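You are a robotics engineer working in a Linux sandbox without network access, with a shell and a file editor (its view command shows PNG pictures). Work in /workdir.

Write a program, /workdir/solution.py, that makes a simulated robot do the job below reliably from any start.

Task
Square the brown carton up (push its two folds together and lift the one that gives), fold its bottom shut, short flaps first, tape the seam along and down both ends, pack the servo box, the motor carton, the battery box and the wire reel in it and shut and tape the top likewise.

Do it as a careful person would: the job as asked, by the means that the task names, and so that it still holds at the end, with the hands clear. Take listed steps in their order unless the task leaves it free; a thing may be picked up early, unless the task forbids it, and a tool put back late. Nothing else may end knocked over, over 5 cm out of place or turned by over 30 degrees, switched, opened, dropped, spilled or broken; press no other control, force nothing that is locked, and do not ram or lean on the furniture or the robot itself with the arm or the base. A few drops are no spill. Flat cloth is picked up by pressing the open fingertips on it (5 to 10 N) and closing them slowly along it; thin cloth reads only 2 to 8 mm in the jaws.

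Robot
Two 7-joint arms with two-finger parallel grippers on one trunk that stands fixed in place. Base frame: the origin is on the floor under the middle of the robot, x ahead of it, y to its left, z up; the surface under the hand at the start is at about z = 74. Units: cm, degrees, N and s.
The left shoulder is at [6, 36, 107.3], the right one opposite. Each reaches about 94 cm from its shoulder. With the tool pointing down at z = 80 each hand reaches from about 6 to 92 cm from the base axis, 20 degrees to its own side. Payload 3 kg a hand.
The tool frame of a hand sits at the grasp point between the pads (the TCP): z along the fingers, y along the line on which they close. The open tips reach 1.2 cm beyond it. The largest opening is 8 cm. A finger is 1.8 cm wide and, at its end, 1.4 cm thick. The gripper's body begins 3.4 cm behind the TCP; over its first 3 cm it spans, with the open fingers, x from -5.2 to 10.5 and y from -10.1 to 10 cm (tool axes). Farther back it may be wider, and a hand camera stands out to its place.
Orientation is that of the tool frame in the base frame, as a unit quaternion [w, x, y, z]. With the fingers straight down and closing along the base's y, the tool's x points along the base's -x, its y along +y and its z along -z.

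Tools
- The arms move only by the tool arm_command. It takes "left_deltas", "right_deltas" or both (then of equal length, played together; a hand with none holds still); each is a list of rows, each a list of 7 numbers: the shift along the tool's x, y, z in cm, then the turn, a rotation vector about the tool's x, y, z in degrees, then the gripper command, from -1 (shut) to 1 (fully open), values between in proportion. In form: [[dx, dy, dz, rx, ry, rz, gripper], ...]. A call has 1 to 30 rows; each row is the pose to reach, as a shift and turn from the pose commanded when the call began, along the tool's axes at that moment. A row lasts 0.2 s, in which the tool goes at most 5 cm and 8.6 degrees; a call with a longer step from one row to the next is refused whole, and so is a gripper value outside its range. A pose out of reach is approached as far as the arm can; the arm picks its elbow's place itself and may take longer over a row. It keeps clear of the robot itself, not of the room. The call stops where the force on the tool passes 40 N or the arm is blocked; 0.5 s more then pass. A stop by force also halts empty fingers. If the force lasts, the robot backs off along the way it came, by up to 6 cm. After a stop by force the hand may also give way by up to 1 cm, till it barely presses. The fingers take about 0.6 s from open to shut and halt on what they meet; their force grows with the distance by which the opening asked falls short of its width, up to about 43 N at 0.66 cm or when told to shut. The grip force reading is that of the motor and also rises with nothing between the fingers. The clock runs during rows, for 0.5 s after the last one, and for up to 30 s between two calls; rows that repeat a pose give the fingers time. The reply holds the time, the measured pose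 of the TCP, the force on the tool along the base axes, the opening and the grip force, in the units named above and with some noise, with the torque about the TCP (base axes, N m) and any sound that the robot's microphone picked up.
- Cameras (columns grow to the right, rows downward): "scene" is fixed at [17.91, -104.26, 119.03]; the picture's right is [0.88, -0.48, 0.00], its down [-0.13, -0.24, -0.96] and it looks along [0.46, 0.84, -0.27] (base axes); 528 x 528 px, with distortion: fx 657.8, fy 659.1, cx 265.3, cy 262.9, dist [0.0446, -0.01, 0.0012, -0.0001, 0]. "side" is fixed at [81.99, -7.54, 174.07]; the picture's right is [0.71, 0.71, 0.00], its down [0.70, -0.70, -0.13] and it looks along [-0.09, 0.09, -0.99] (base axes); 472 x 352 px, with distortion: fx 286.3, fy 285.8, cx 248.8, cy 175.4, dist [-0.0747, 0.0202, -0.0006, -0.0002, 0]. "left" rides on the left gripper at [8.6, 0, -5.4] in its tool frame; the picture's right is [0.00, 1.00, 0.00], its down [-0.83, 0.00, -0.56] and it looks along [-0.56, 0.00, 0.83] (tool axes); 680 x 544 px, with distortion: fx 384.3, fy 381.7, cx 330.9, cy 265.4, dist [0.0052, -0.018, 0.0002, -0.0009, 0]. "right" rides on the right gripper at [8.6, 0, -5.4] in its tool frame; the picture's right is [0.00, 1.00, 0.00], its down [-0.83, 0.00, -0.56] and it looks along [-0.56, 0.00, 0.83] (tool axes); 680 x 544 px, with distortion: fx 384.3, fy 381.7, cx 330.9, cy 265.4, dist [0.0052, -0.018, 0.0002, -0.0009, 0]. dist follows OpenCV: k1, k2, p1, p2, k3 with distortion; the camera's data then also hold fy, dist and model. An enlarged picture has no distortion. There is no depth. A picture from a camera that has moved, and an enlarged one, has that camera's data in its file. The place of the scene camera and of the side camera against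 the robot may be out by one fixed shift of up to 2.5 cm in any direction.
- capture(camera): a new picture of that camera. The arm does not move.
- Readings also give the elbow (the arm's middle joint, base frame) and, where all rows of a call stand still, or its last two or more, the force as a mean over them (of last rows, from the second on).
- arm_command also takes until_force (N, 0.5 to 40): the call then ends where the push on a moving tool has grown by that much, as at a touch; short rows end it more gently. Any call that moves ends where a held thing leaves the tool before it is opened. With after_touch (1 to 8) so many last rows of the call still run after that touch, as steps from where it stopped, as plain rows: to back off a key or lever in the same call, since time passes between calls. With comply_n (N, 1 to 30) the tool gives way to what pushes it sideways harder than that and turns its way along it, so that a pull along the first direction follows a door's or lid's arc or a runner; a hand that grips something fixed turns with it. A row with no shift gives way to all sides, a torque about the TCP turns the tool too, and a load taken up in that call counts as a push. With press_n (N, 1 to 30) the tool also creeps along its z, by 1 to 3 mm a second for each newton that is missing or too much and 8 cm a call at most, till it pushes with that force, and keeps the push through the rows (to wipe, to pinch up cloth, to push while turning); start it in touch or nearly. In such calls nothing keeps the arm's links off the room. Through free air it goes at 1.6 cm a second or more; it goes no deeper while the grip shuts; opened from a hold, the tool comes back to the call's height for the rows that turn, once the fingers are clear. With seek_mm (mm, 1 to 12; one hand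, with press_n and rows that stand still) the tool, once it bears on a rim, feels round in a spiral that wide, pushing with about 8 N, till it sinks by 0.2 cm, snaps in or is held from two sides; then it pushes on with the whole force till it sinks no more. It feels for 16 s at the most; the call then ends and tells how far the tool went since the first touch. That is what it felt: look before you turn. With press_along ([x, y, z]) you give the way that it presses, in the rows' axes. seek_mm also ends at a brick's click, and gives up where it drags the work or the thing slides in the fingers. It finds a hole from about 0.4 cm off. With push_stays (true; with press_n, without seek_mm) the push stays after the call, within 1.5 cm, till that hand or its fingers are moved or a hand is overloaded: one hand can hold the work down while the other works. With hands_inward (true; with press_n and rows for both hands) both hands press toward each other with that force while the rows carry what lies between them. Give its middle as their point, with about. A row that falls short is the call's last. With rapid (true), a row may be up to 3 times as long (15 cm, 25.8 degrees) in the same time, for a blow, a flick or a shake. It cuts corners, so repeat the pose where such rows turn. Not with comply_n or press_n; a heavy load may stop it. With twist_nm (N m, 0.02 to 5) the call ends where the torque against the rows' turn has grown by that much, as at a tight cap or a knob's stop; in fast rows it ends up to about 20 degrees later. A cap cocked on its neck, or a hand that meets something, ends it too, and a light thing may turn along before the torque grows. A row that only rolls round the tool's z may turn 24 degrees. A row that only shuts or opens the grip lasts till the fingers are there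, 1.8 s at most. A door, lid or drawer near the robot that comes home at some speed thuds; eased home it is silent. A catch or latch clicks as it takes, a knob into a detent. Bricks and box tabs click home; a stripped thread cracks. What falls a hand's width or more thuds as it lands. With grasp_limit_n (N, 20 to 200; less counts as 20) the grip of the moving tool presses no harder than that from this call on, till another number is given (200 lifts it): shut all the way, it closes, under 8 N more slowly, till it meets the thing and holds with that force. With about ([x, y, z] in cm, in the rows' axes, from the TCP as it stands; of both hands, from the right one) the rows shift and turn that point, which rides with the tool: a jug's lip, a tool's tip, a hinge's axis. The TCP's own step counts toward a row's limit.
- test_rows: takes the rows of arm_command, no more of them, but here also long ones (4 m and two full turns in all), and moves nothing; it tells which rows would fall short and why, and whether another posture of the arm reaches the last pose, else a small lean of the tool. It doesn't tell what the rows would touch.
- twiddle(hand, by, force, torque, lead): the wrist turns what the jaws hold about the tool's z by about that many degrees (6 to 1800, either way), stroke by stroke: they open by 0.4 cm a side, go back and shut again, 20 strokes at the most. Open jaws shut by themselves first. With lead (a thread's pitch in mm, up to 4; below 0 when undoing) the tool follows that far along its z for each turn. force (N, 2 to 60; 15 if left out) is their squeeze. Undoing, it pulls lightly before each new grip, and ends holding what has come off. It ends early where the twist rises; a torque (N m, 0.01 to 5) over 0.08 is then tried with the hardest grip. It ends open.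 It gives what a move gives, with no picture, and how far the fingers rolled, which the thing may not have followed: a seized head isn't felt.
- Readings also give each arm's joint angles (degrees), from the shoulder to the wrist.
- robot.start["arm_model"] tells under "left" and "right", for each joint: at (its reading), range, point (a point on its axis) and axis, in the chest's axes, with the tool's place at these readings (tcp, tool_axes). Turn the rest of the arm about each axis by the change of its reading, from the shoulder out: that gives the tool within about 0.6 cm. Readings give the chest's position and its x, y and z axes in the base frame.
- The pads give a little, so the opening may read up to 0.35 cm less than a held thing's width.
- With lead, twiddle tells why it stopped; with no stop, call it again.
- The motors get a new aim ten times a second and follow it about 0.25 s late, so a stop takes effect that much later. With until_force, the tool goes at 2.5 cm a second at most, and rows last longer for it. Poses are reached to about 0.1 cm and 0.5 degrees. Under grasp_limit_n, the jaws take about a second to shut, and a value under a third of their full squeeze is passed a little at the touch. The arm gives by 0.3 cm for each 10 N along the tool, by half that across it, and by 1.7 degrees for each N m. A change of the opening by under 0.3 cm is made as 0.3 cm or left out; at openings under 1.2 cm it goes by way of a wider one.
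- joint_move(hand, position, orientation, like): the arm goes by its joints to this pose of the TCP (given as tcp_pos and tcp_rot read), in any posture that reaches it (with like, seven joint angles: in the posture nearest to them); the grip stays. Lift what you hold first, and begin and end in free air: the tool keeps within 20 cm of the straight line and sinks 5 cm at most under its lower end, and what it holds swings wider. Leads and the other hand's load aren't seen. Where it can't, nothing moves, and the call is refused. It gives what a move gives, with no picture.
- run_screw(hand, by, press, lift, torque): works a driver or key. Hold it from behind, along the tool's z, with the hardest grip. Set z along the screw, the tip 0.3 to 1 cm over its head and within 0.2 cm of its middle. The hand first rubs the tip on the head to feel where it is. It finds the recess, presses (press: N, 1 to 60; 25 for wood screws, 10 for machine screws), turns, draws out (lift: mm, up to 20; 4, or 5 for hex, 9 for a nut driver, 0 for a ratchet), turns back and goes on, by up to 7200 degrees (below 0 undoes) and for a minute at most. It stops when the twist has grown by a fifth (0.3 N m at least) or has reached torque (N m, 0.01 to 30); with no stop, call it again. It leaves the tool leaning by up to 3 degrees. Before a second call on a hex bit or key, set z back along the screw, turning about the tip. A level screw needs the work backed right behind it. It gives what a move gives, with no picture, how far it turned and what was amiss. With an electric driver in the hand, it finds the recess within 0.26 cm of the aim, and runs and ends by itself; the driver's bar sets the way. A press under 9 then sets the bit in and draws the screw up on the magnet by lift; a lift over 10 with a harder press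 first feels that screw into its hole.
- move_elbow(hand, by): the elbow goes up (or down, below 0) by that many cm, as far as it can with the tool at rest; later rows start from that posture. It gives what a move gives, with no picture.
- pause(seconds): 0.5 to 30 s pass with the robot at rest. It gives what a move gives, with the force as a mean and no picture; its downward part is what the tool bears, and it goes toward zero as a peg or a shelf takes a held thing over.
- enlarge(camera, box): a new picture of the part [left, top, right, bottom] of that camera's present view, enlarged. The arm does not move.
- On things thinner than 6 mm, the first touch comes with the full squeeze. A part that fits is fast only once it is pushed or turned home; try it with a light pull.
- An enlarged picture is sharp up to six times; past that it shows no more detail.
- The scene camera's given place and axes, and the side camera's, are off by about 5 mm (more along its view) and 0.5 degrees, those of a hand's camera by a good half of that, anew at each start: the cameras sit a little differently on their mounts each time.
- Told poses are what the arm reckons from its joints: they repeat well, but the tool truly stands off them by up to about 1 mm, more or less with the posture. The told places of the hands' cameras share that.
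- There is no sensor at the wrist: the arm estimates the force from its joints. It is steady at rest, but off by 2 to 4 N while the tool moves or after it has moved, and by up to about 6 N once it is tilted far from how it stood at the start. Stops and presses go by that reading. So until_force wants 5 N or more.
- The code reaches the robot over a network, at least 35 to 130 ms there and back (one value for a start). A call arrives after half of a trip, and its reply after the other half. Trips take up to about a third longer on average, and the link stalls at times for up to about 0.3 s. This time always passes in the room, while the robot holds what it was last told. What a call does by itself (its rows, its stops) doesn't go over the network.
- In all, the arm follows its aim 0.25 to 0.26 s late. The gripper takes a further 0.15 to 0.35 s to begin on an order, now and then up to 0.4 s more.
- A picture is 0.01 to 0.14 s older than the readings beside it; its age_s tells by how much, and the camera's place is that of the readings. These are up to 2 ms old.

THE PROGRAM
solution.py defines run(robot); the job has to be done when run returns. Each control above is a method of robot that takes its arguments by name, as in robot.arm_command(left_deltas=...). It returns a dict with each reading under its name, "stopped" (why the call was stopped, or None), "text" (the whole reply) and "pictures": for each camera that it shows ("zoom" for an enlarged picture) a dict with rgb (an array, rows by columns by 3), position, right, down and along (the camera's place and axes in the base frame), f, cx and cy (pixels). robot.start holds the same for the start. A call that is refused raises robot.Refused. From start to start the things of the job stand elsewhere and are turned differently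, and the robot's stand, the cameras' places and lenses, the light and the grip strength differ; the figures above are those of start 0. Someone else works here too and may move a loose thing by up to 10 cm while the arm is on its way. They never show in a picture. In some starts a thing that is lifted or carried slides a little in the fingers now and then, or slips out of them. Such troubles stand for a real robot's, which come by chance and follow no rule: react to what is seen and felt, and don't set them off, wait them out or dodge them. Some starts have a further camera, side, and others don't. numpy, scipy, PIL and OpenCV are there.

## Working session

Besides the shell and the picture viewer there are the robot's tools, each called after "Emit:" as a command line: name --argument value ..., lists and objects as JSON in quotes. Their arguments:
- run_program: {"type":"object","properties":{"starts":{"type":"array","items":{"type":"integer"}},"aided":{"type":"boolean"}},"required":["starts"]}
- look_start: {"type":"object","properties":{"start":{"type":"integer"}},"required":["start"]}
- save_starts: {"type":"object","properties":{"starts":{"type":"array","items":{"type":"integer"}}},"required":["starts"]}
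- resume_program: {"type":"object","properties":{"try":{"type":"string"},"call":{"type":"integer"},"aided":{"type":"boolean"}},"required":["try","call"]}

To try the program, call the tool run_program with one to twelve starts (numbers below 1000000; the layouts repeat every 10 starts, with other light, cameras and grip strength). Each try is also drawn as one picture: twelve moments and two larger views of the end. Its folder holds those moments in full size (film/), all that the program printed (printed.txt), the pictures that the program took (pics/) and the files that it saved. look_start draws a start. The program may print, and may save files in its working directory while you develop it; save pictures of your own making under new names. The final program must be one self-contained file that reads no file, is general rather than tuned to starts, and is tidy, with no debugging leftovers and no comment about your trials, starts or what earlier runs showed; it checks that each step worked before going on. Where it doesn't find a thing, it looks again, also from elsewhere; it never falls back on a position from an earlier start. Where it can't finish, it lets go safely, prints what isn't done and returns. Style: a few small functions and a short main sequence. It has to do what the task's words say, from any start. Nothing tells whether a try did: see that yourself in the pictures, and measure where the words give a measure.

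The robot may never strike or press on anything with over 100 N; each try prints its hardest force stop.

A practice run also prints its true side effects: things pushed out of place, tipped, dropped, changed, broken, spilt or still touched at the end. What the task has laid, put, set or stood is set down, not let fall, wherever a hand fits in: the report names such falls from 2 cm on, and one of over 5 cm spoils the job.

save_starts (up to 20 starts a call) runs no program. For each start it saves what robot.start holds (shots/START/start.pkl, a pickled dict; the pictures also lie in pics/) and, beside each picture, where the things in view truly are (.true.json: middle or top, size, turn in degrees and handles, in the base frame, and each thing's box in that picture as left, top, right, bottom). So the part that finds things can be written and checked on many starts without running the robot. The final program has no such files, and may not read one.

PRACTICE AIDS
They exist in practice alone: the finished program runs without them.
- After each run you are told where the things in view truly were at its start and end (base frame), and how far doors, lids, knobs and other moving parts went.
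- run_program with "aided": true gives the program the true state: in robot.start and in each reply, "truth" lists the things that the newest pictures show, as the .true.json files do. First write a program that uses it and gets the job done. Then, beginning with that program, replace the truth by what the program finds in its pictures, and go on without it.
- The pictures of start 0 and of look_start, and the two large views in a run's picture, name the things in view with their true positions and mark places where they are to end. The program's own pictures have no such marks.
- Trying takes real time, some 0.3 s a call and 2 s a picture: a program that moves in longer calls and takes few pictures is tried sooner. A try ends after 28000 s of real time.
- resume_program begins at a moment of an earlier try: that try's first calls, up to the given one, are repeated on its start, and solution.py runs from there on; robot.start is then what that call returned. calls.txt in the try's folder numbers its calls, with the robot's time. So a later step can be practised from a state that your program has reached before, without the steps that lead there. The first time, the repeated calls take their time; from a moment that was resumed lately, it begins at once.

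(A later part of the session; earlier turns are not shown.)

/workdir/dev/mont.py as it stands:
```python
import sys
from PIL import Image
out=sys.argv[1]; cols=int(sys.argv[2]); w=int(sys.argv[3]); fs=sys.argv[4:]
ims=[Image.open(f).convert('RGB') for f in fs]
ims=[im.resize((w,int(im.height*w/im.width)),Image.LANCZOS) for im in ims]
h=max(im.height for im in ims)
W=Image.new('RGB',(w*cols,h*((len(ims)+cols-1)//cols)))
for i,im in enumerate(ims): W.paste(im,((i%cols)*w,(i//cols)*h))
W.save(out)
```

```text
start 116: the program ran to its end; ended at 784 s after 421 calls; force stops 0; side effects: none; picture: runs/067_start116/film.png
truly, at the start (base frame, cm): brown carton middle [73.4, 0.3, 74.2], turned -110.0 degrees; servo box middle [75.9, 36.7, 76.1], turned -9.0 degrees; brown carton inside top [69.2, 1.9, 81.8], turned -110.0 degrees; motor carton middle [84.4, 34.5, 75.9], turned 73.0 degrees; battery box middle [73.6, 26.2, 76.0], turned -18.0 degrees; wire reel middle [82.3, 24.1, 76.0], turned -13.0 degrees; brown carton back bottom flap middle [59.8, -10.7, 75.1], turned to 0.0 degrees (shut 90.0, open 0.0); brown carton back wall middle [68.2, -13.8, 75.1], turned to 178.0 degrees (shut 90.0, open 0.0); brown carton front bottom flap middle [65.0, 3.4, 74.2], turned to 0.0 degrees (shut 90.0, open 0.0); brown carton back top flap middle [76.5, -16.8, 75.1], turned to 0.0 degrees (shut 90.0, open 0.0); brown carton left bottom flap middle [66.6, 6.5, 74.8], turned to 0.0 degrees (shut 90.0, open 0.0); brown carton left wall middle [74.6, 3.6, 74.8], turned to 2.0 degrees (shut 90.0, open 0.0); spares tray middle [79.0, 30.4, 74.6], turned -13.0 degrees; brown carton front top flap middle [81.7, -2.8, 74.2], turned to 0.0 degrees (shut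 90.0, open 0.0); brown carton left top flap middle [82.5, 0.7, 74.8], turned to 0.0 degrees (shut 90.0, open 0.0)
truly, at the end (base frame, cm): brown carton middle [67.1, 2.1, 79.2], turned -19.0 degrees; servo box middle [65.9, -1.2, 76.0], turned -109.0 degrees; brown carton inside top [64.6, -5.1, 74.8], turned -19.0 degrees; motor carton middle [63.5, -8.6, 75.8], turned -109.0 degrees; battery box middle [63.5, -8.6, 78.9], turned 71.0 degrees; wire reel middle [65.8, -1.7, 79.3], turned -23.0 degrees; red tape gun middle [84.0, -39.2, 76.9], turned -18.0 degrees; brown carton right top flap middle [71.6, -7.7, 83.9], turned to 90.0 degrees (shut 90.0, open 0.0); brown carton right wall middle [75.2, -8.9, 79.2], turned to 89.0 degrees (shut 90.0, open 0.0); brown carton back top flap middle [63.5, -8.9, 84.3], turned to 90.2 degrees (shut 90.0, open 0.0); brown carton back wall middle [62.3, -12.5, 79.2], turned to 91.0 degrees (shut 90.0, open 0.0); teal t-shirt middle [98.2, -60.7, 78.4], its own corners (two of the hem, then the upper outer ends) [[97.4, -51.3, 74.4], [100.1, -61.8, 74.2], [85.3, -52.7, 75.2], [104.2, -53.8, 74.1]], the middle of its top edge [95.0, -71.8, 74.4], 12% lying open; brown carton front top flap middle [65.8, -1.5, 84.3], turned to 90.3 degrees (shut 90.0, open 0.0); brown carton left top flap middle [57.7, -2.7, 83.9], turned to 90.0 degrees (shut 90.0, open 0.0); brown carton back bottom flap middle [63.5, -8.9, 74.2], turned to 90.0 degrees (shut 90.0, open 0.0); carton leaflet middle [114.0, -12.9, 87.3], turned -84.0 degrees
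truly, parts that move: brown carton back bottom flap turns from 90 (shut) to 0 (open) degrees: 0 at the start, -2.3 to 90.3 on the way, 90 at the end; brown carton back wall turns from 90 (shut) to 0 (open) degrees: 178 at the start, 45 to 178 on the way, 91 at the end; brown carton front bottom flap turns from 90 (shut) to 0 (open) degrees: 0 at the start, 0 to 90.3 on the way, 90 at the end; brown carton back top flap turns from 90 (shut) to 0 (open) degrees: 0 at the start, -114.9 to 90.3 on the way, 90.2 at the end; brown carton left bottom flap turns from 90 (shut) to 0 (open) degrees: 0 at the start, 0 to 148.9 on the way, 89.7 at the end; brown carton left wall turns from 90 (shut) to 0 (open) degrees: 2 at the start, 2 to 135 on the way, 89 at the end; brown carton front top flap turns from 90 (shut) to 0 (open) degrees: 0 at the start, -113.2 to 90.3 on the way, 90.3 at the end; brown carton left top flap turns from 90 (shut) to 0 (open) degrees: 0 at the start, -63.2 to 148.4 on the way, 90 at the end
pack the battery box: the battery box has been moved
Done: the carton is packed and taped.

start 117: the program ran to its end; ended at 784 s after 409 calls; force stops 0; side effects: none; picture: runs/067_start117/film.png
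truly, at the start (base frame, cm): brown carton middle [71.0, 0.5, 74.2], turned -90.0 degrees; servo box middle [66.9, 36.7, 76.1], turned 76.0 degrees; brown carton inside top [66.5, 0.5, 81.8], turned -90.0 degrees; motor carton middle [69.9, 45.0, 75.9], turned 158.0 degrees; battery box middle [77.1, 33.4, 76.0], turned 67.0 degrees; wire reel middle [80.1, 41.9, 76.0], turned 72.0 degrees; brown carton back bottom flap middle [62.1, -14.5, 75.1], turned to 0.0 degrees (shut 90.0, open 0.0); brown carton front bottom flap middle [62.1, 0.5, 74.2], turned to 0.0 degrees (shut 90.0, open 0.0); brown carton left bottom flap middle [62.5, 4.0, 74.8], turned to 0.0 degrees (shut 90.0, open 0.0); brown carton right bottom flap middle [62.5, -18.0, 74.4], turned to -0.0 degrees (shut 90.0, open 0.0); brown carton back wall middle [71.0, -14.5, 75.1], turned to 178.0 degrees (shut 90.0, open 0.0); brown carton left wall middle [71.0, 4.0, 74.8], turned to 2.0 degrees (shut 90.0, open 0.0); brown carton right wall middle [71.0, -18.1, 74.4], turned to 2.0 degrees (shut 90.0, open 0.0); brown carton back top flap middle [79.9, -14.5, 75.1], turned to 0.0 degrees (shut 90.0, open 0.0); brown carton front top flap middle [79.9, 0.5, 74.2], turned to 0.0 degrees (shut 90.0, open 0.0); brown carton left top flap middle [79.5, 4.0, 74.8], turned to 0.0 degrees (shut 90.0, open 0.0)
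truly, at the end (base frame, cm): brown carton middle [66.4, 1.1, 79.2], turned -19.0 degrees; servo box middle [65.4, -2.4, 76.0], turned 71.0 degrees; brown carton inside top [63.8, -6.2, 74.8], turned -19.0 degrees; motor carton middle [63.0, -9.7, 75.8], turned -109.0 degrees; battery box middle [63.0, -9.5, 78.9], turned -109.0 degrees; wire reel middle [65.3, -2.7, 79.3], turned 48.0 degrees; red tape gun middle [71.9, -38.8, 76.9], turned 0.0 degrees; brown carton back top flap middle [62.7, -9.9, 84.3], turned to 90.2 degrees (shut 90.0, open 0.0); brown carton right top flap middle [70.8, -8.7, 83.9], turned to 90.0 degrees (shut 90.0, open 0.0); brown carton back wall middle [61.4, -13.5, 79.2], turned to 90.8 degrees (shut 90.0, open 0.0); brown carton right wall middle [74.4, -9.9, 79.2], turned to 89.2 degrees (shut 90.0, open 0.0); brown carton front top flap middle [65.1, -2.5, 84.3], turned to 90.3 degrees (shut 90.0, open 0.0); brown carton back bottom flap middle [62.7, -9.9, 74.2], turned to 90.0 degrees (shut 90.0, open 0.0); brown carton left top flap middle [56.9, -3.7, 83.9], turned to 90.0 degrees (shut 90.0, open 0.0); teal t-shirt middle [93.2, -55.7, 78.4], its own corners (two of the hem, then the upper outer ends) [[92.4, -46.3, 74.4], [95.2, -56.8, 74.2], [80.3, -47.7, 75.2], [99.2, -48.8, 74.1]], the middle of its top edge [90.0, -66.8, 74.4], 12% lying open; brown carton front bottom flap middle [65.1, -2.5, 74.2], turned to 90.0 degrees (shut 90.0, open 0.0)
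truly, parts that move: brown carton back bottom flap turns from 90 (shut) to 0 (open) degrees: 0 at the start, -2.3 to 90.3 on the way, 90 at the end; brown carton front bottom flap turns from 90 (shut) to 0 (open) degrees: 0 at the start, 0 to 90.3 on the way, 90 at the end; brown carton left bottom flap turns from 90 (shut) to 0 (open) degrees: 0 at the start, 0 to 143.2 on the way, 89.7 at the end; brown carton right bottom flap turns from 90 (shut) to 0 (open) degrees: -0 at the start, -0 to 151.9 on the way, 89.7 at the end; brown carton back wall turns from 90 (shut) to 0 (open) degrees: 178 at the start, 45 to 178 on the way, 90.8 at the end; brown carton left wall turns from 90 (shut) to 0 (open) degrees: 2 at the start, 2 to 135 on the way, 89.2 at the end; brown carton right wall turns from 90 (shut) to 0 (open) degrees: 2 at the start, 2 to 135 on the way, 89.2 at the end; brown carton back top flap turns from 90 (shut) to 0 (open) degrees: 0 at the start, -114.8 to 90.3 on the way, 90.2 at the end
Done: the carton is packed and taped.

start 118: the program ran to its end; ended at 788 s after 425 calls; force stops 0; side effects: none; picture: runs/067_start118/film.png
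truly, at the start (base frame, cm): brown carton middle [73.4, -0.6, 74.2], turned -100.0 degrees; servo box middle [83.5, 19.9, 76.1], turned -179.0 degrees; brown carton inside top [69.0, 0.2, 81.8], turned -100.0 degrees; motor carton middle [74.8, 20.7, 75.9], turned -97.0 degrees; battery box middle [84.1, 30.6, 76.0], turned 172.0 degrees; wire reel middle [75.1, 31.3, 76.0], turned 177.0 degrees; brown carton back bottom flap middle [62.1, -13.8, 75.1], turned to 0.0 degrees (shut 90.0, open 0.0); brown carton back wall middle [70.8, -15.3, 75.1], turned to 178.0 degrees (shut 90.0, open 0.0); brown carton front bottom flap middle [64.7, 1.0, 74.2], turned to 0.0 degrees (shut 90.0, open 0.0); brown carton left bottom flap middle [65.7, 4.4, 74.8], turned to 0.0 degrees (shut 90.0, open 0.0); spares tray middle [79.4, 25.7, 74.6], turned 177.0 degrees; brown carton back top flap middle [79.5, -16.9, 75.1], turned to 0.0 degrees (shut 90.0, open 0.0); brown carton left wall middle [74.0, 2.9, 74.8], turned to 2.0 degrees (shut 90.0, open 0.0); brown carton front top flap middle [82.2, -2.1, 74.2], turned to 0.0 degrees (shut 90.0, open 0.0); brown carton left top flap middle [82.4, 1.4, 74.8], turned to 0.0 degrees (shut 90.0, open 0.0); red tape gun middle [77.7, -36.6, 76.9], turned -11.0 degrees
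truly, at the end (base frame, cm): brown carton middle [67.6, -3.1, 79.2], turned -21.0 degrees; servo box middle [66.4, -6.6, 76.0], turned -110.0 degrees; brown carton inside top [64.9, -10.3, 74.8], turned -21.0 degrees; motor carton middle [63.7, -13.6, 75.8], turned 70.0 degrees; battery box middle [63.8, -13.6, 78.9], turned 70.0 degrees; wire reel middle [66.4, -6.8, 79.3], turned 160.0 degrees; red tape gun middle [77.8, -36.7, 76.9], turned -11.0 degrees; brown carton right top flap middle [71.9, -12.9, 83.9], turned to 90.0 degrees (shut 90.0, open 0.0); brown carton back top flap middle [63.7, -14.0, 84.3], turned to 90.2 degrees (shut 90.0, open 0.0); brown carton right wall middle [75.5, -14.2, 79.2], turned to 89.3 degrees (shut 90.0, open 0.0); brown carton back wall middle [62.4, -17.5, 79.2], turned to 90.7 degrees (shut 90.0, open 0.0); brown carton front top flap middle [66.3, -6.7, 84.3], turned to 90.3 degrees (shut 90.0, open 0.0); brown carton back bottom flap middle [63.7, -14.0, 74.2], turned to 90.0 degrees (shut 90.0, open 0.0); brown carton left top flap middle [58.1, -7.7, 83.9], turned to 90.0 degrees (shut 90.0, open 0.0); teal t-shirt middle [93.2, -55.7, 78.4], its own corners (two of the hem, then the upper outer ends) [[92.4, -46.3, 74.4], [95.2, -56.8, 74.2], [80.3, -47.7, 75.2], [99.2, -48.8, 74.1]], the middle of its top edge [90.0, -66.8, 74.4], 12% lying open; brown carton front bottom flap middle [66.3, -6.7, 74.2], turned to 90.0 degrees (shut 90.0, open 0.0)
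truly, parts that move: brown carton back bottom flap turns from 90 (shut) to 0 (open) degrees: 0 at the start, -2.3 to 90.4 on the way, 90 at the end; brown carton back wall turns from 90 (shut) to 0 (open) degrees: 178 at the start, 45 to 178 on the way, 90.7 at the end; brown carton front bottom flap turns from 90 (shut) to 0 (open) degrees: 0 at the start, 0 to 90.4 on the way, 90 at the end; brown carton left bottom flap turns from 90 (shut) to 0 (open) degrees: 0 at the start, 0 to 143.1 on the way, 89.7 at the end; brown carton back top flap turns from 90 (shut) to 0 (open) degrees: 0 at the start, -114.7 to 90.3 on the way, 90.2 at the end; brown carton left wall turns from 90 (shut) to 0 (open) degrees: 2 at the start, 2 to 135 on the way, 89.3 at the end; brown carton front top flap turns from 90 (shut) to 0 (open) degrees: 0 at the start, -114.2 to 90.3 on the way, 90.3 at the end; brown carton left top flap turns from 90 (shut) to 0 (open) degrees: 0 at the start, -66.2 to 148 on the way, 90 at the end
pack the battery box: the battery box has been moved
Done: the carton is packed and taped.

start 119: the program ran to its end; ended at 859 s after 454 calls; force stops 0; side effects: none; picture: runs/067_start119/film.png
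truly, at the start (base frame, cm): brown carton middle [68.7, -10.2, 74.2], turned -73.0 degrees; servo box middle [79.0, 24.1, 76.1], turned -174.0 degrees; brown carton inside top [64.5, -11.5, 81.8], turned -73.0 degrees; motor carton middle [70.2, 24.0, 75.9], turned -92.0 degrees; battery box middle [78.5, 34.7, 76.0], turned 177.0 degrees; wire reel middle [69.5, 34.6, 76.0], turned -178.0 degrees; brown carton left bottom flap middle [59.6, -9.4, 74.8], turned to 0.0 degrees (shut 90.0, open 0.0); brown carton left wall middle [67.7, -6.9, 74.8], turned to 2.0 degrees (shut 90.0, open 0.0); brown carton front bottom flap middle [60.2, -12.8, 74.2], turned to 0.0 degrees (shut 90.0, open 0.0); brown carton back bottom flap middle [64.7, -27.2, 75.1], turned to 0.0 degrees (shut 90.0, open 0.0); brown carton back wall middle [73.1, -24.5, 75.1], turned to 178.0 degrees (shut 90.0, open 0.0); brown carton left top flap middle [75.8, -4.4, 74.8], turned to 0.0 degrees (shut 90.0, open 0.0); brown carton front top flap middle [77.2, -7.6, 74.2], turned to 0.0 degrees (shut 90.0, open 0.0); brown carton right bottom flap middle [66.1, -30.4, 74.4], turned to -0.0 degrees (shut 90.0, open 0.0); brown carton back top flap middle [81.6, -21.9, 75.1], turned to 0.0 degrees (shut 90.0, open 0.0); spares tray middle [74.4, 29.4, 74.6], turned -178.0 degrees
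truly, at the end (base frame, cm): brown carton middle [67.0, 0.8, 79.2], turned -21.0 degrees; servo box middle [65.7, -2.5, 76.0], turned -111.0 degrees; brown carton inside top [64.3, -6.4, 74.8], turned -21.0 degrees; motor carton middle [63.0, -9.7, 75.8], turned 69.0 degrees; battery box middle [63.1, -9.7, 78.9], turned 70.0 degrees; wire reel middle [65.7, -2.9, 79.3], turned 163.0 degrees; red tape gun middle [68.2, -43.1, 76.9], turned -7.0 degrees; brown carton back top flap middle [63.0, -10.0, 84.3], turned to 90.1 degrees (shut 90.0, open 0.0); brown carton back wall middle [61.6, -13.6, 79.2], turned to 90.4 degrees (shut 90.0, open 0.0); brown carton right top flap middle [71.2, -9.0, 83.9], turned to 90.0 degrees (shut 90.0, open 0.0); brown carton right wall middle [74.8, -10.4, 79.2], turned to 89.6 degrees (shut 90.0, open 0.0); brown carton back bottom flap middle [63.0, -10.0, 74.2], turned to 90.0 degrees (shut 90.0, open 0.0); brown carton front top flap middle [65.7, -2.8, 84.3], turned to 90.3 degrees (shut 90.0, open 0.0); brown carton left top flap middle [57.4, -3.8, 83.9], turned to 90.0 degrees (shut 90.0, open 0.0); teal t-shirt middle [93.2, -60.7, 78.4], its own corners (two of the hem, then the upper outer ends) [[92.4, -51.3, 74.4], [95.1, -61.8, 74.2], [80.3, -52.7, 75.2], [99.2, -53.8, 74.1]], the middle of its top edge [90.0, -71.8, 74.4], 12% lying open; brown carton left wall middle [53.9, -2.4, 79.2], turned to 89.6 degrees (shut 90.0, open 0.0)
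truly, parts that move: brown carton left bottom flap turns from 90 (shut) to 0 (open) degrees: 0 at the start, 0 to 145.2 on the way, 89.7 at the end; brown carton left wall turns from 90 (shut) to 0 (open) degrees: 2 at the start, 2 to 135 on the way, 89.6 at the end; brown carton front bottom flap turns from 90 (shut) to 0 (open) degrees: 0 at the start, 0 to 90.3 on the way, 90 at the end; brown carton back bottom flap turns from 90 (shut) to 0 (open) degrees: 0 at the start, -2.3 to 90.3 on the way, 90 at the end; brown carton back wall turns from 90 (shut) to 0 (open) degrees: 178 at the start, 45 to 178 on the way, 90.4 at the end; brown carton left top flap turns from 90 (shut) to 0 (open) degrees: 0 at the start, -63.5 to 146.6 on the way, 90 at the end; brown carton front top flap turns from 90 (shut) to 0 (open) degrees: 0 at the start, -115.1 to 90.3 on the way, 90.3 at the end; brown carton right bottom flap turns from 90 (shut) to 0 (open) degrees: -0 at the start, -0 to 148.7 on the way, 89.7 at the end
pack the motor carton: the motor carton has been moved
tape the top: the gun has slid in the fingers
Done: the carton is packed and taped.

start 120: the program ran to its end; ended at 774 s after 428 calls; force stops 0; side effects: none; picture: runs/067_start120/film.png
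truly, at the start (base frame, cm): brown carton middle [75.6, -4.7, 74.2], turned -91.0 degrees; servo box middle [78.6, 14.7, 76.1], turned -175.0 degrees; brown carton inside top [71.1, -4.7, 81.8], turned -91.0 degrees; motor carton middle [69.8, 14.8, 75.9], turned -93.0 degrees; battery box middle [78.4, 25.4, 76.0], turned 176.0 degrees; wire reel middle [69.4, 25.4, 76.0], turned -179.0 degrees; brown carton back bottom flap middle [66.4, -19.6, 75.1], turned to 0.0 degrees (shut 90.0, open 0.0); brown carton right bottom flap middle [66.8, -23.1, 74.4], turned to -0.0 degrees (shut 90.0, open 0.0); brown carton front bottom flap middle [66.7, -4.6, 74.2], turned to 0.0 degrees (shut 90.0, open 0.0); brown carton left bottom flap middle [67.1, -1.1, 74.8], turned to 0.0 degrees (shut 90.0, open 0.0); brown carton back wall middle [75.3, -19.7, 75.1], turned to 178.0 degrees (shut 90.0, open 0.0); brown carton right wall middle [75.3, -23.2, 74.4], turned to 2.0 degrees (shut 90.0, open 0.0); spares tray middle [74.1, 20.1, 74.6], turned -179.0 degrees; brown carton left wall middle [75.6, -1.2, 74.8], turned to 2.0 degrees (shut 90.0, open 0.0); brown carton back top flap middle [84.2, -19.9, 75.1], turned to 0.0 degrees (shut 90.0, open 0.0); brown carton right top flap middle [83.8, -23.4, 74.4], turned to -0.0 degrees (shut 90.0, open 0.0)
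truly, at the end (base frame, cm): brown carton middle [66.7, -8.2, 79.2], turned -22.0 degrees; servo box middle [65.4, -11.6, 76.0], turned -112.0 degrees; brown carton inside top [63.9, -15.3, 74.8], turned -22.0 degrees; motor carton middle [62.5, -18.6, 75.8], turned 68.0 degrees; battery box middle [62.4, -18.9, 78.9], turned 68.0 degrees; wire reel middle [65.3, -11.6, 79.3], turned 166.0 degrees; red tape gun middle [77.0, -41.2, 76.9], turned -14.0 degrees; brown carton right top flap middle [70.8, -18.1, 83.9], turned to 90.0 degrees (shut 90.0, open 0.0); brown carton back top flap middle [62.6, -19.0, 84.3], turned to 90.2 degrees (shut 90.0, open 0.0); brown carton right wall middle [74.4, -19.5, 79.2], turned to 89.3 degrees (shut 90.0, open 0.0); brown carton back wall middle [61.2, -22.5, 79.2], turned to 90.7 degrees (shut 90.0, open 0.0); brown carton front top flap middle [65.3, -11.7, 84.3], turned to 90.3 degrees (shut 90.0, open 0.0); brown carton back bottom flap middle [62.6, -19.0, 74.2], turned to 90.0 degrees (shut 90.0, open 0.0); brown carton left top flap middle [57.1, -12.6, 83.9], turned to 90.0 degrees (shut 90.0, open 0.0); brown carton front bottom flap middle [65.3, -11.7, 74.2], turned to 90.0 degrees (shut 90.0, open 0.0); brown carton left wall middle [53.6, -11.2, 79.2], turned to 89.3 degrees (shut 90.0, open 0.0)
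truly, parts that move: brown carton back bottom flap turns from 90 (shut) to 0 (open) degrees: 0 at the start, -2.4 to 90.3 on the way, 90 at the end; brown carton right bottom flap turns from 90 (shut) to 0 (open) degrees: -0 at the start, -0 to 149.4 on the way, 89.7 at the end; brown carton front bottom flap turns from 90 (shut) to 0 (open) degrees: 0 at the start, 0 to 90.3 on the way, 90 at the end; brown carton left bottom flap turns from 90 (shut) to 0 (open) degrees: 0 at the start, 0 to 144.8 on the way, 89.7 at the end; brown carton back wall turns from 90 (shut) to 0 (open) degrees: 178 at the start, 45 to 178 on the way, 90.7 at the end; brown carton right wall turns from 90 (shut) to 0 (open) degrees: 2 at the start, 2 to 135 on the way, 89.3 at the end; brown carton left wall turns from 90 (shut) to 0 (open) degrees: 2 at the start, 2 to 135 on the way, 89.3 at the end; brown carton back top flap turns from 90 (shut) to 0 (open) degrees: 0 at the start, -115.6 to 90.3 on the way, 90.2 at the end
pack the wire reel: stopped in row 4 (left hand): the held thing left the tool; the commanded pose is now the measured one
Done: the carton is packed and taped.

start 121: the program ran to its end; ended at 802 s after 425 calls; force stops 0; side effects: none; picture: runs/067_start121/film.png
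truly, at the start (base frame, cm): brown carton middle [71.0, 4.3, 74.2], turned -91.0 degrees; servo box middle [78.6, 33.8, 76.1], turned -99.0 degrees; brown carton inside top [66.6, 4.3, 81.8], turned -91.0 degrees; motor carton middle [76.3, 25.3, 75.9], turned -17.0 degrees; battery box middle [68.2, 36.3, 76.0], turned -108.0 degrees; wire reel middle [65.9, 27.6, 76.0], turned -103.0 degrees; brown carton back bottom flap middle [61.9, -10.6, 75.1], turned to 0.0 degrees (shut 90.0, open 0.0); brown carton right bottom flap middle [62.2, -14.1, 74.4], turned to -0.0 degrees (shut 90.0, open 0.0); brown carton back wall middle [70.8, -10.7, 75.1], turned to 178.0 degrees (shut 90.0, open 0.0); brown carton right wall middle [70.7, -14.3, 74.4], turned to 2.0 degrees (shut 90.0, open 0.0); brown carton front bottom flap middle [62.1, 4.4, 74.2], turned to 0.0 degrees (shut 90.0, open 0.0); brown carton left bottom flap middle [62.6, 7.9, 74.8], turned to 0.0 degrees (shut 90.0, open 0.0); brown carton back top flap middle [79.6, -10.9, 75.1], turned to 0.0 degrees (shut 90.0, open 0.0); brown carton right top flap middle [79.2, -14.4, 74.4], turned to -0.0 degrees (shut 90.0, open 0.0); brown carton left wall middle [71.1, 7.8, 74.8], turned to 2.0 degrees (shut 90.0, open 0.0); red tape gun middle [70.7, -36.1, 76.9], turned 4.0 degrees
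truly, at the end (base frame, cm): brown carton middle [67.5, 1.6, 79.2], turned -20.0 degrees; servo box middle [66.3, -1.7, 76.0], turned -110.0 degrees; brown carton inside top [64.8, -5.6, 74.8], turned -20.0 degrees; motor carton middle [63.7, -9.0, 75.8], turned 70.0 degrees; battery box middle [63.8, -8.7, 78.9], turned 70.0 degrees; wire reel middle [66.4, -2.0, 79.3], turned -117.0 degrees; red tape gun middle [71.0, -35.7, 76.9], turned 4.0 degrees; brown carton back top flap middle [63.5, -9.2, 84.3], turned to 90.1 degrees (shut 90.0, open 0.0); brown carton right top flap middle [71.7, -8.1, 83.9], turned to 90.0 degrees (shut 90.0, open 0.0); brown carton back wall middle [62.2, -12.8, 79.2], turned to 90.3 degrees (shut 90.0, open 0.0); brown carton right wall middle [75.3, -9.5, 79.2], turned to 89.7 degrees (shut 90.0, open 0.0); brown carton front top flap middle [66.1, -2.0, 84.3], turned to 90.3 degrees (shut 90.0, open 0.0); brown carton left top flap middle [57.9, -3.0, 83.9], turned to 90.0 degrees (shut 90.0, open 0.0); brown carton back bottom flap middle [63.5, -9.2, 74.2], turned to 90.0 degrees (shut 90.0, open 0.0); brown carton left wall middle [54.3, -1.7, 79.2], turned to 89.7 degrees (shut 90.0, open 0.0); brown carton front bottom flap middle [66.1, -2.0, 74.2], turned to 90.0 degrees (shut 90.0, open 0.0)
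truly, parts that move: brown carton back bottom flap turns from 90 (shut) to 0 (open) degrees: 0 at the start, -2.2 to 90.3 on the way, 90 at the end; brown carton right bottom flap turns from 90 (shut) to 0 (open) degrees: -0 at the start, -0 to 147.6 on the way, 89.7 at the end; brown carton back wall turns from 90 (shut) to 0 (open) degrees: 178 at the start, 45 to 178 on the way, 90.3 at the end; brown carton right wall turns from 90 (shut) to 0 (open) degrees: 2 at the start, 2 to 135 on the way, 89.7 at the end; brown carton front bottom flap turns from 90 (shut) to 0 (open) degrees: 0 at the start, 0 to 90.3 on the way, 90 at the end; brown carton left bottom flap turns from 90 (shut) to 0 (open) degrees: 0 at the start, 0 to 147.4 on the way, 89.7 at the end; brown carton back top flap turns from 90 (shut) to 0 (open) degrees: 0 at the start, -115.2 to 90.3 on the way, 90.1 at the end; brown carton right top flap turns from 90 (shut) to 0 (open) degrees: -0 at the start, -68.8 to 144.4 on the way, 90 at the end
pack the servo box: the servo box has been moved
Done: the carton is packed and taped.
```

```bash
cd /workdir; python3 tmp/verify.py 067 110 111 112 113 114 115 116 117 118 119 120 121
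```

```text
110 [195] [442]
111 [268] [513]
112 [195] [442]
113 [198] [448]
114 [197] [447]
115 [198] [448]
116 [194] [458]
117 [197] [446]
118 [196] [462]
119 [196] [493]
120 [196] [466]
121 [196] [462]
```

View /workdir/tmp/v.jpg

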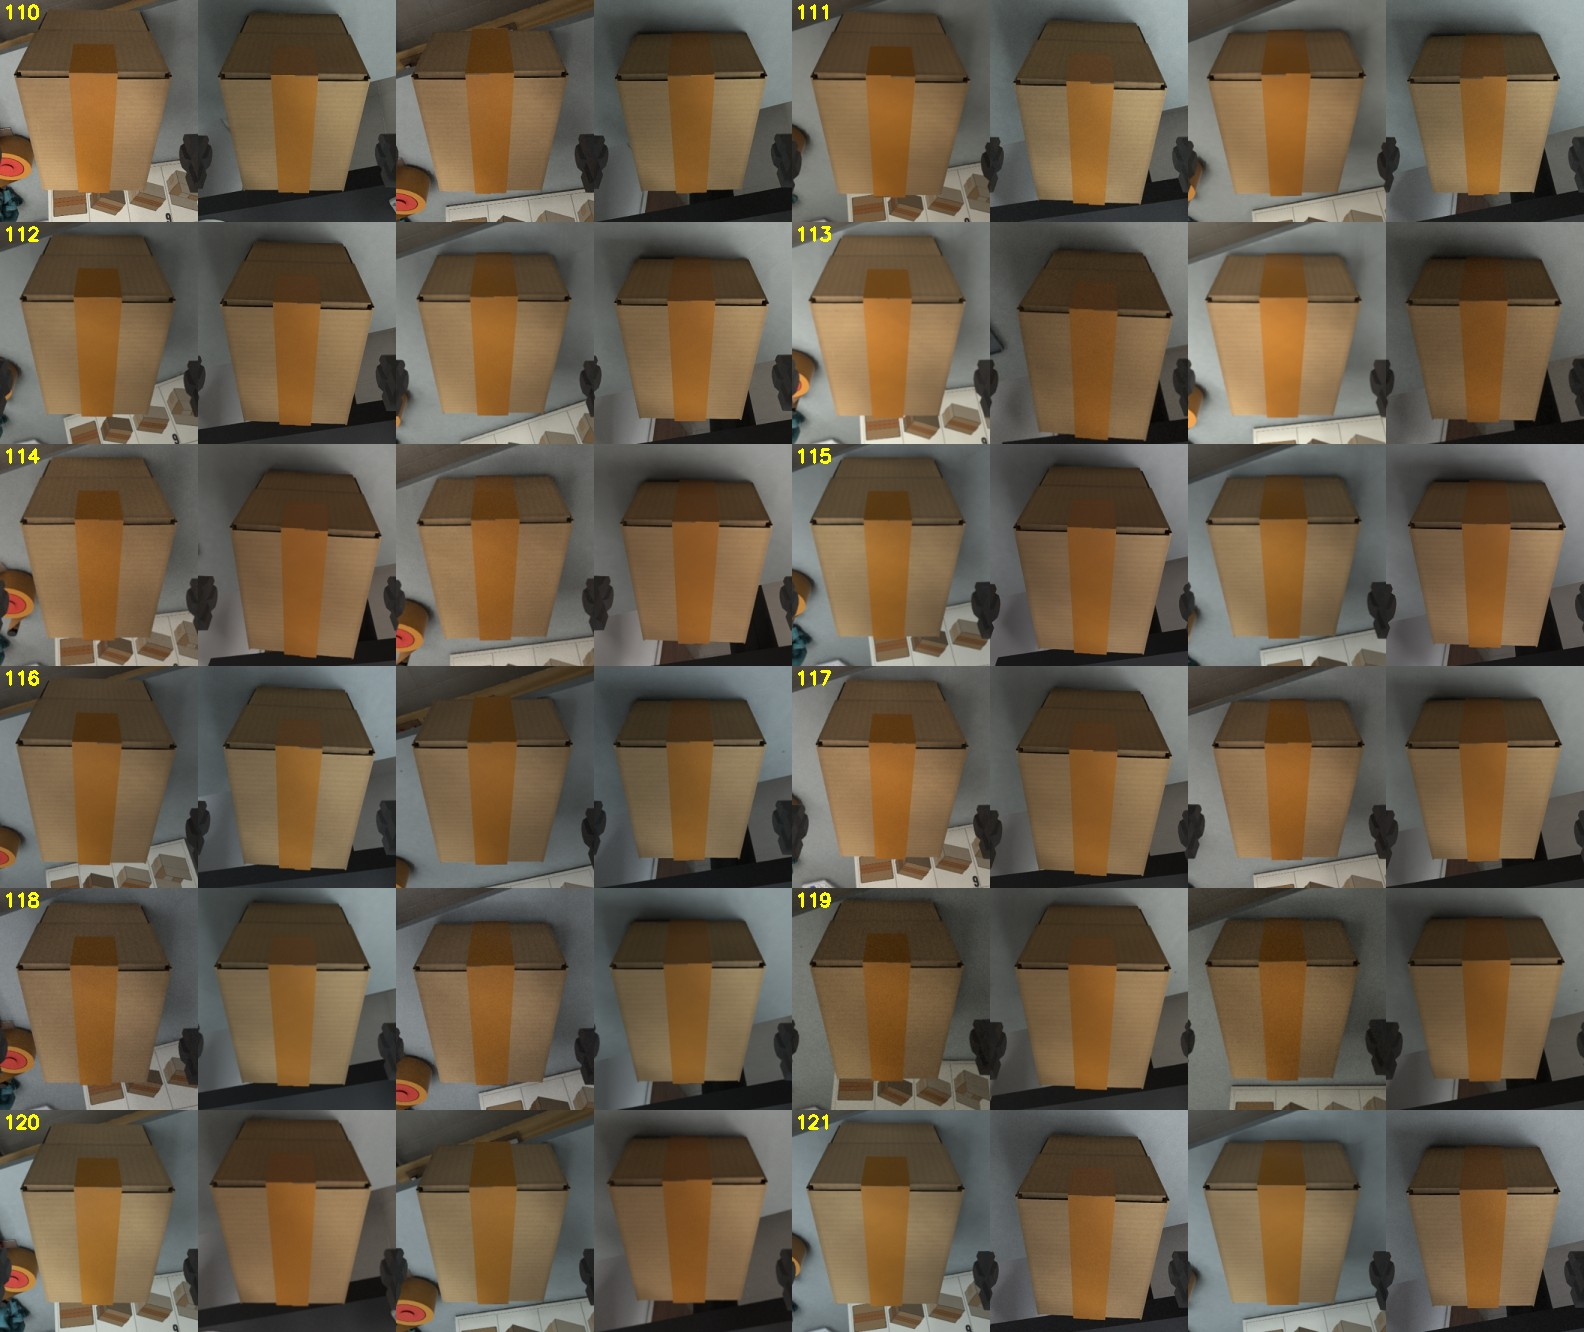

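```bash
cd /workdir; cmp solution.py runs/067_start121/solution.py && echo same; grep -n -i -E "open\(|pickle|truth|start [0-9]|trial|layout|debug|imwrite|print\(" solution.py; python3 dev/mont.py tmp/m.jpg 2 800 runs/067_start111/film.png runs/067_start120/film.png
```

```text
same
1015:            print(f"{name}: {trouble}")
1044:        print("Done: the carton is packed and taped.")
1047:        print("Not done:", "; ".join(name for name, *_ in steps))
```

View /workdir/tmp/m.jpg

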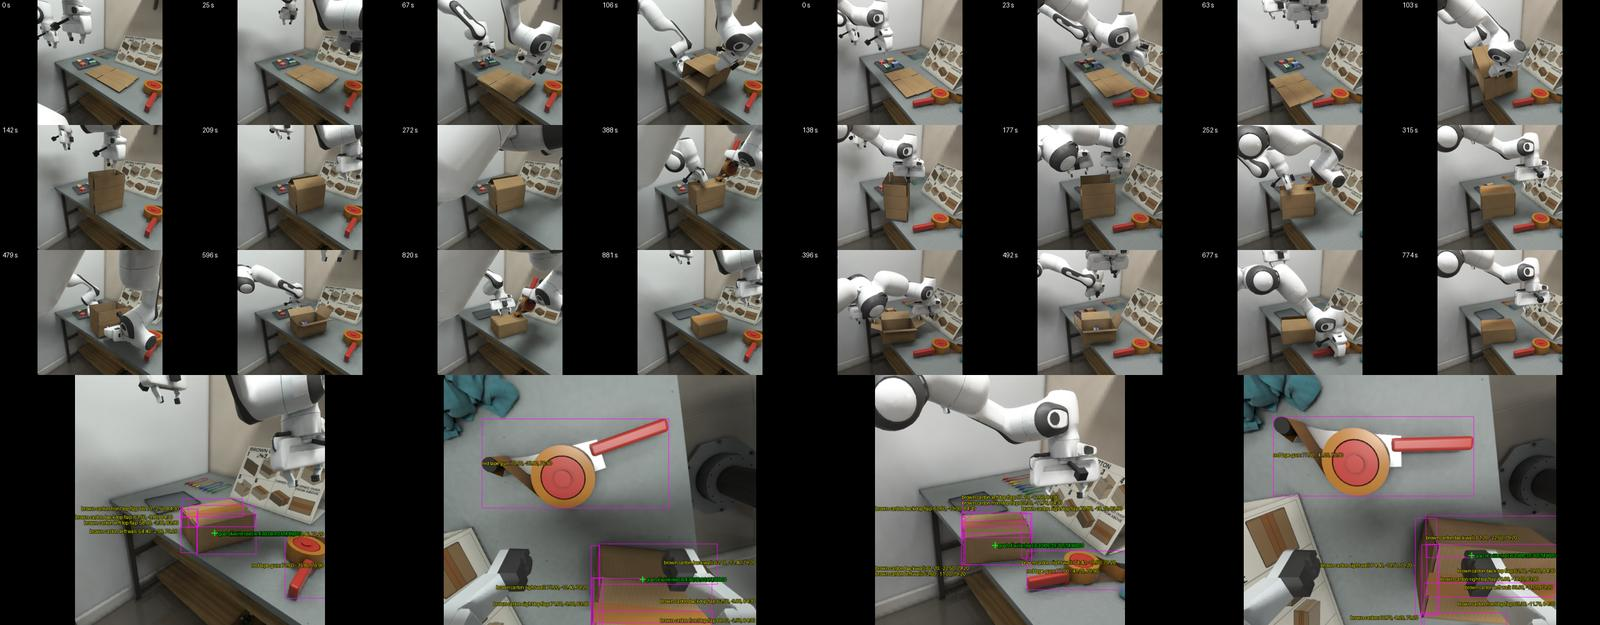

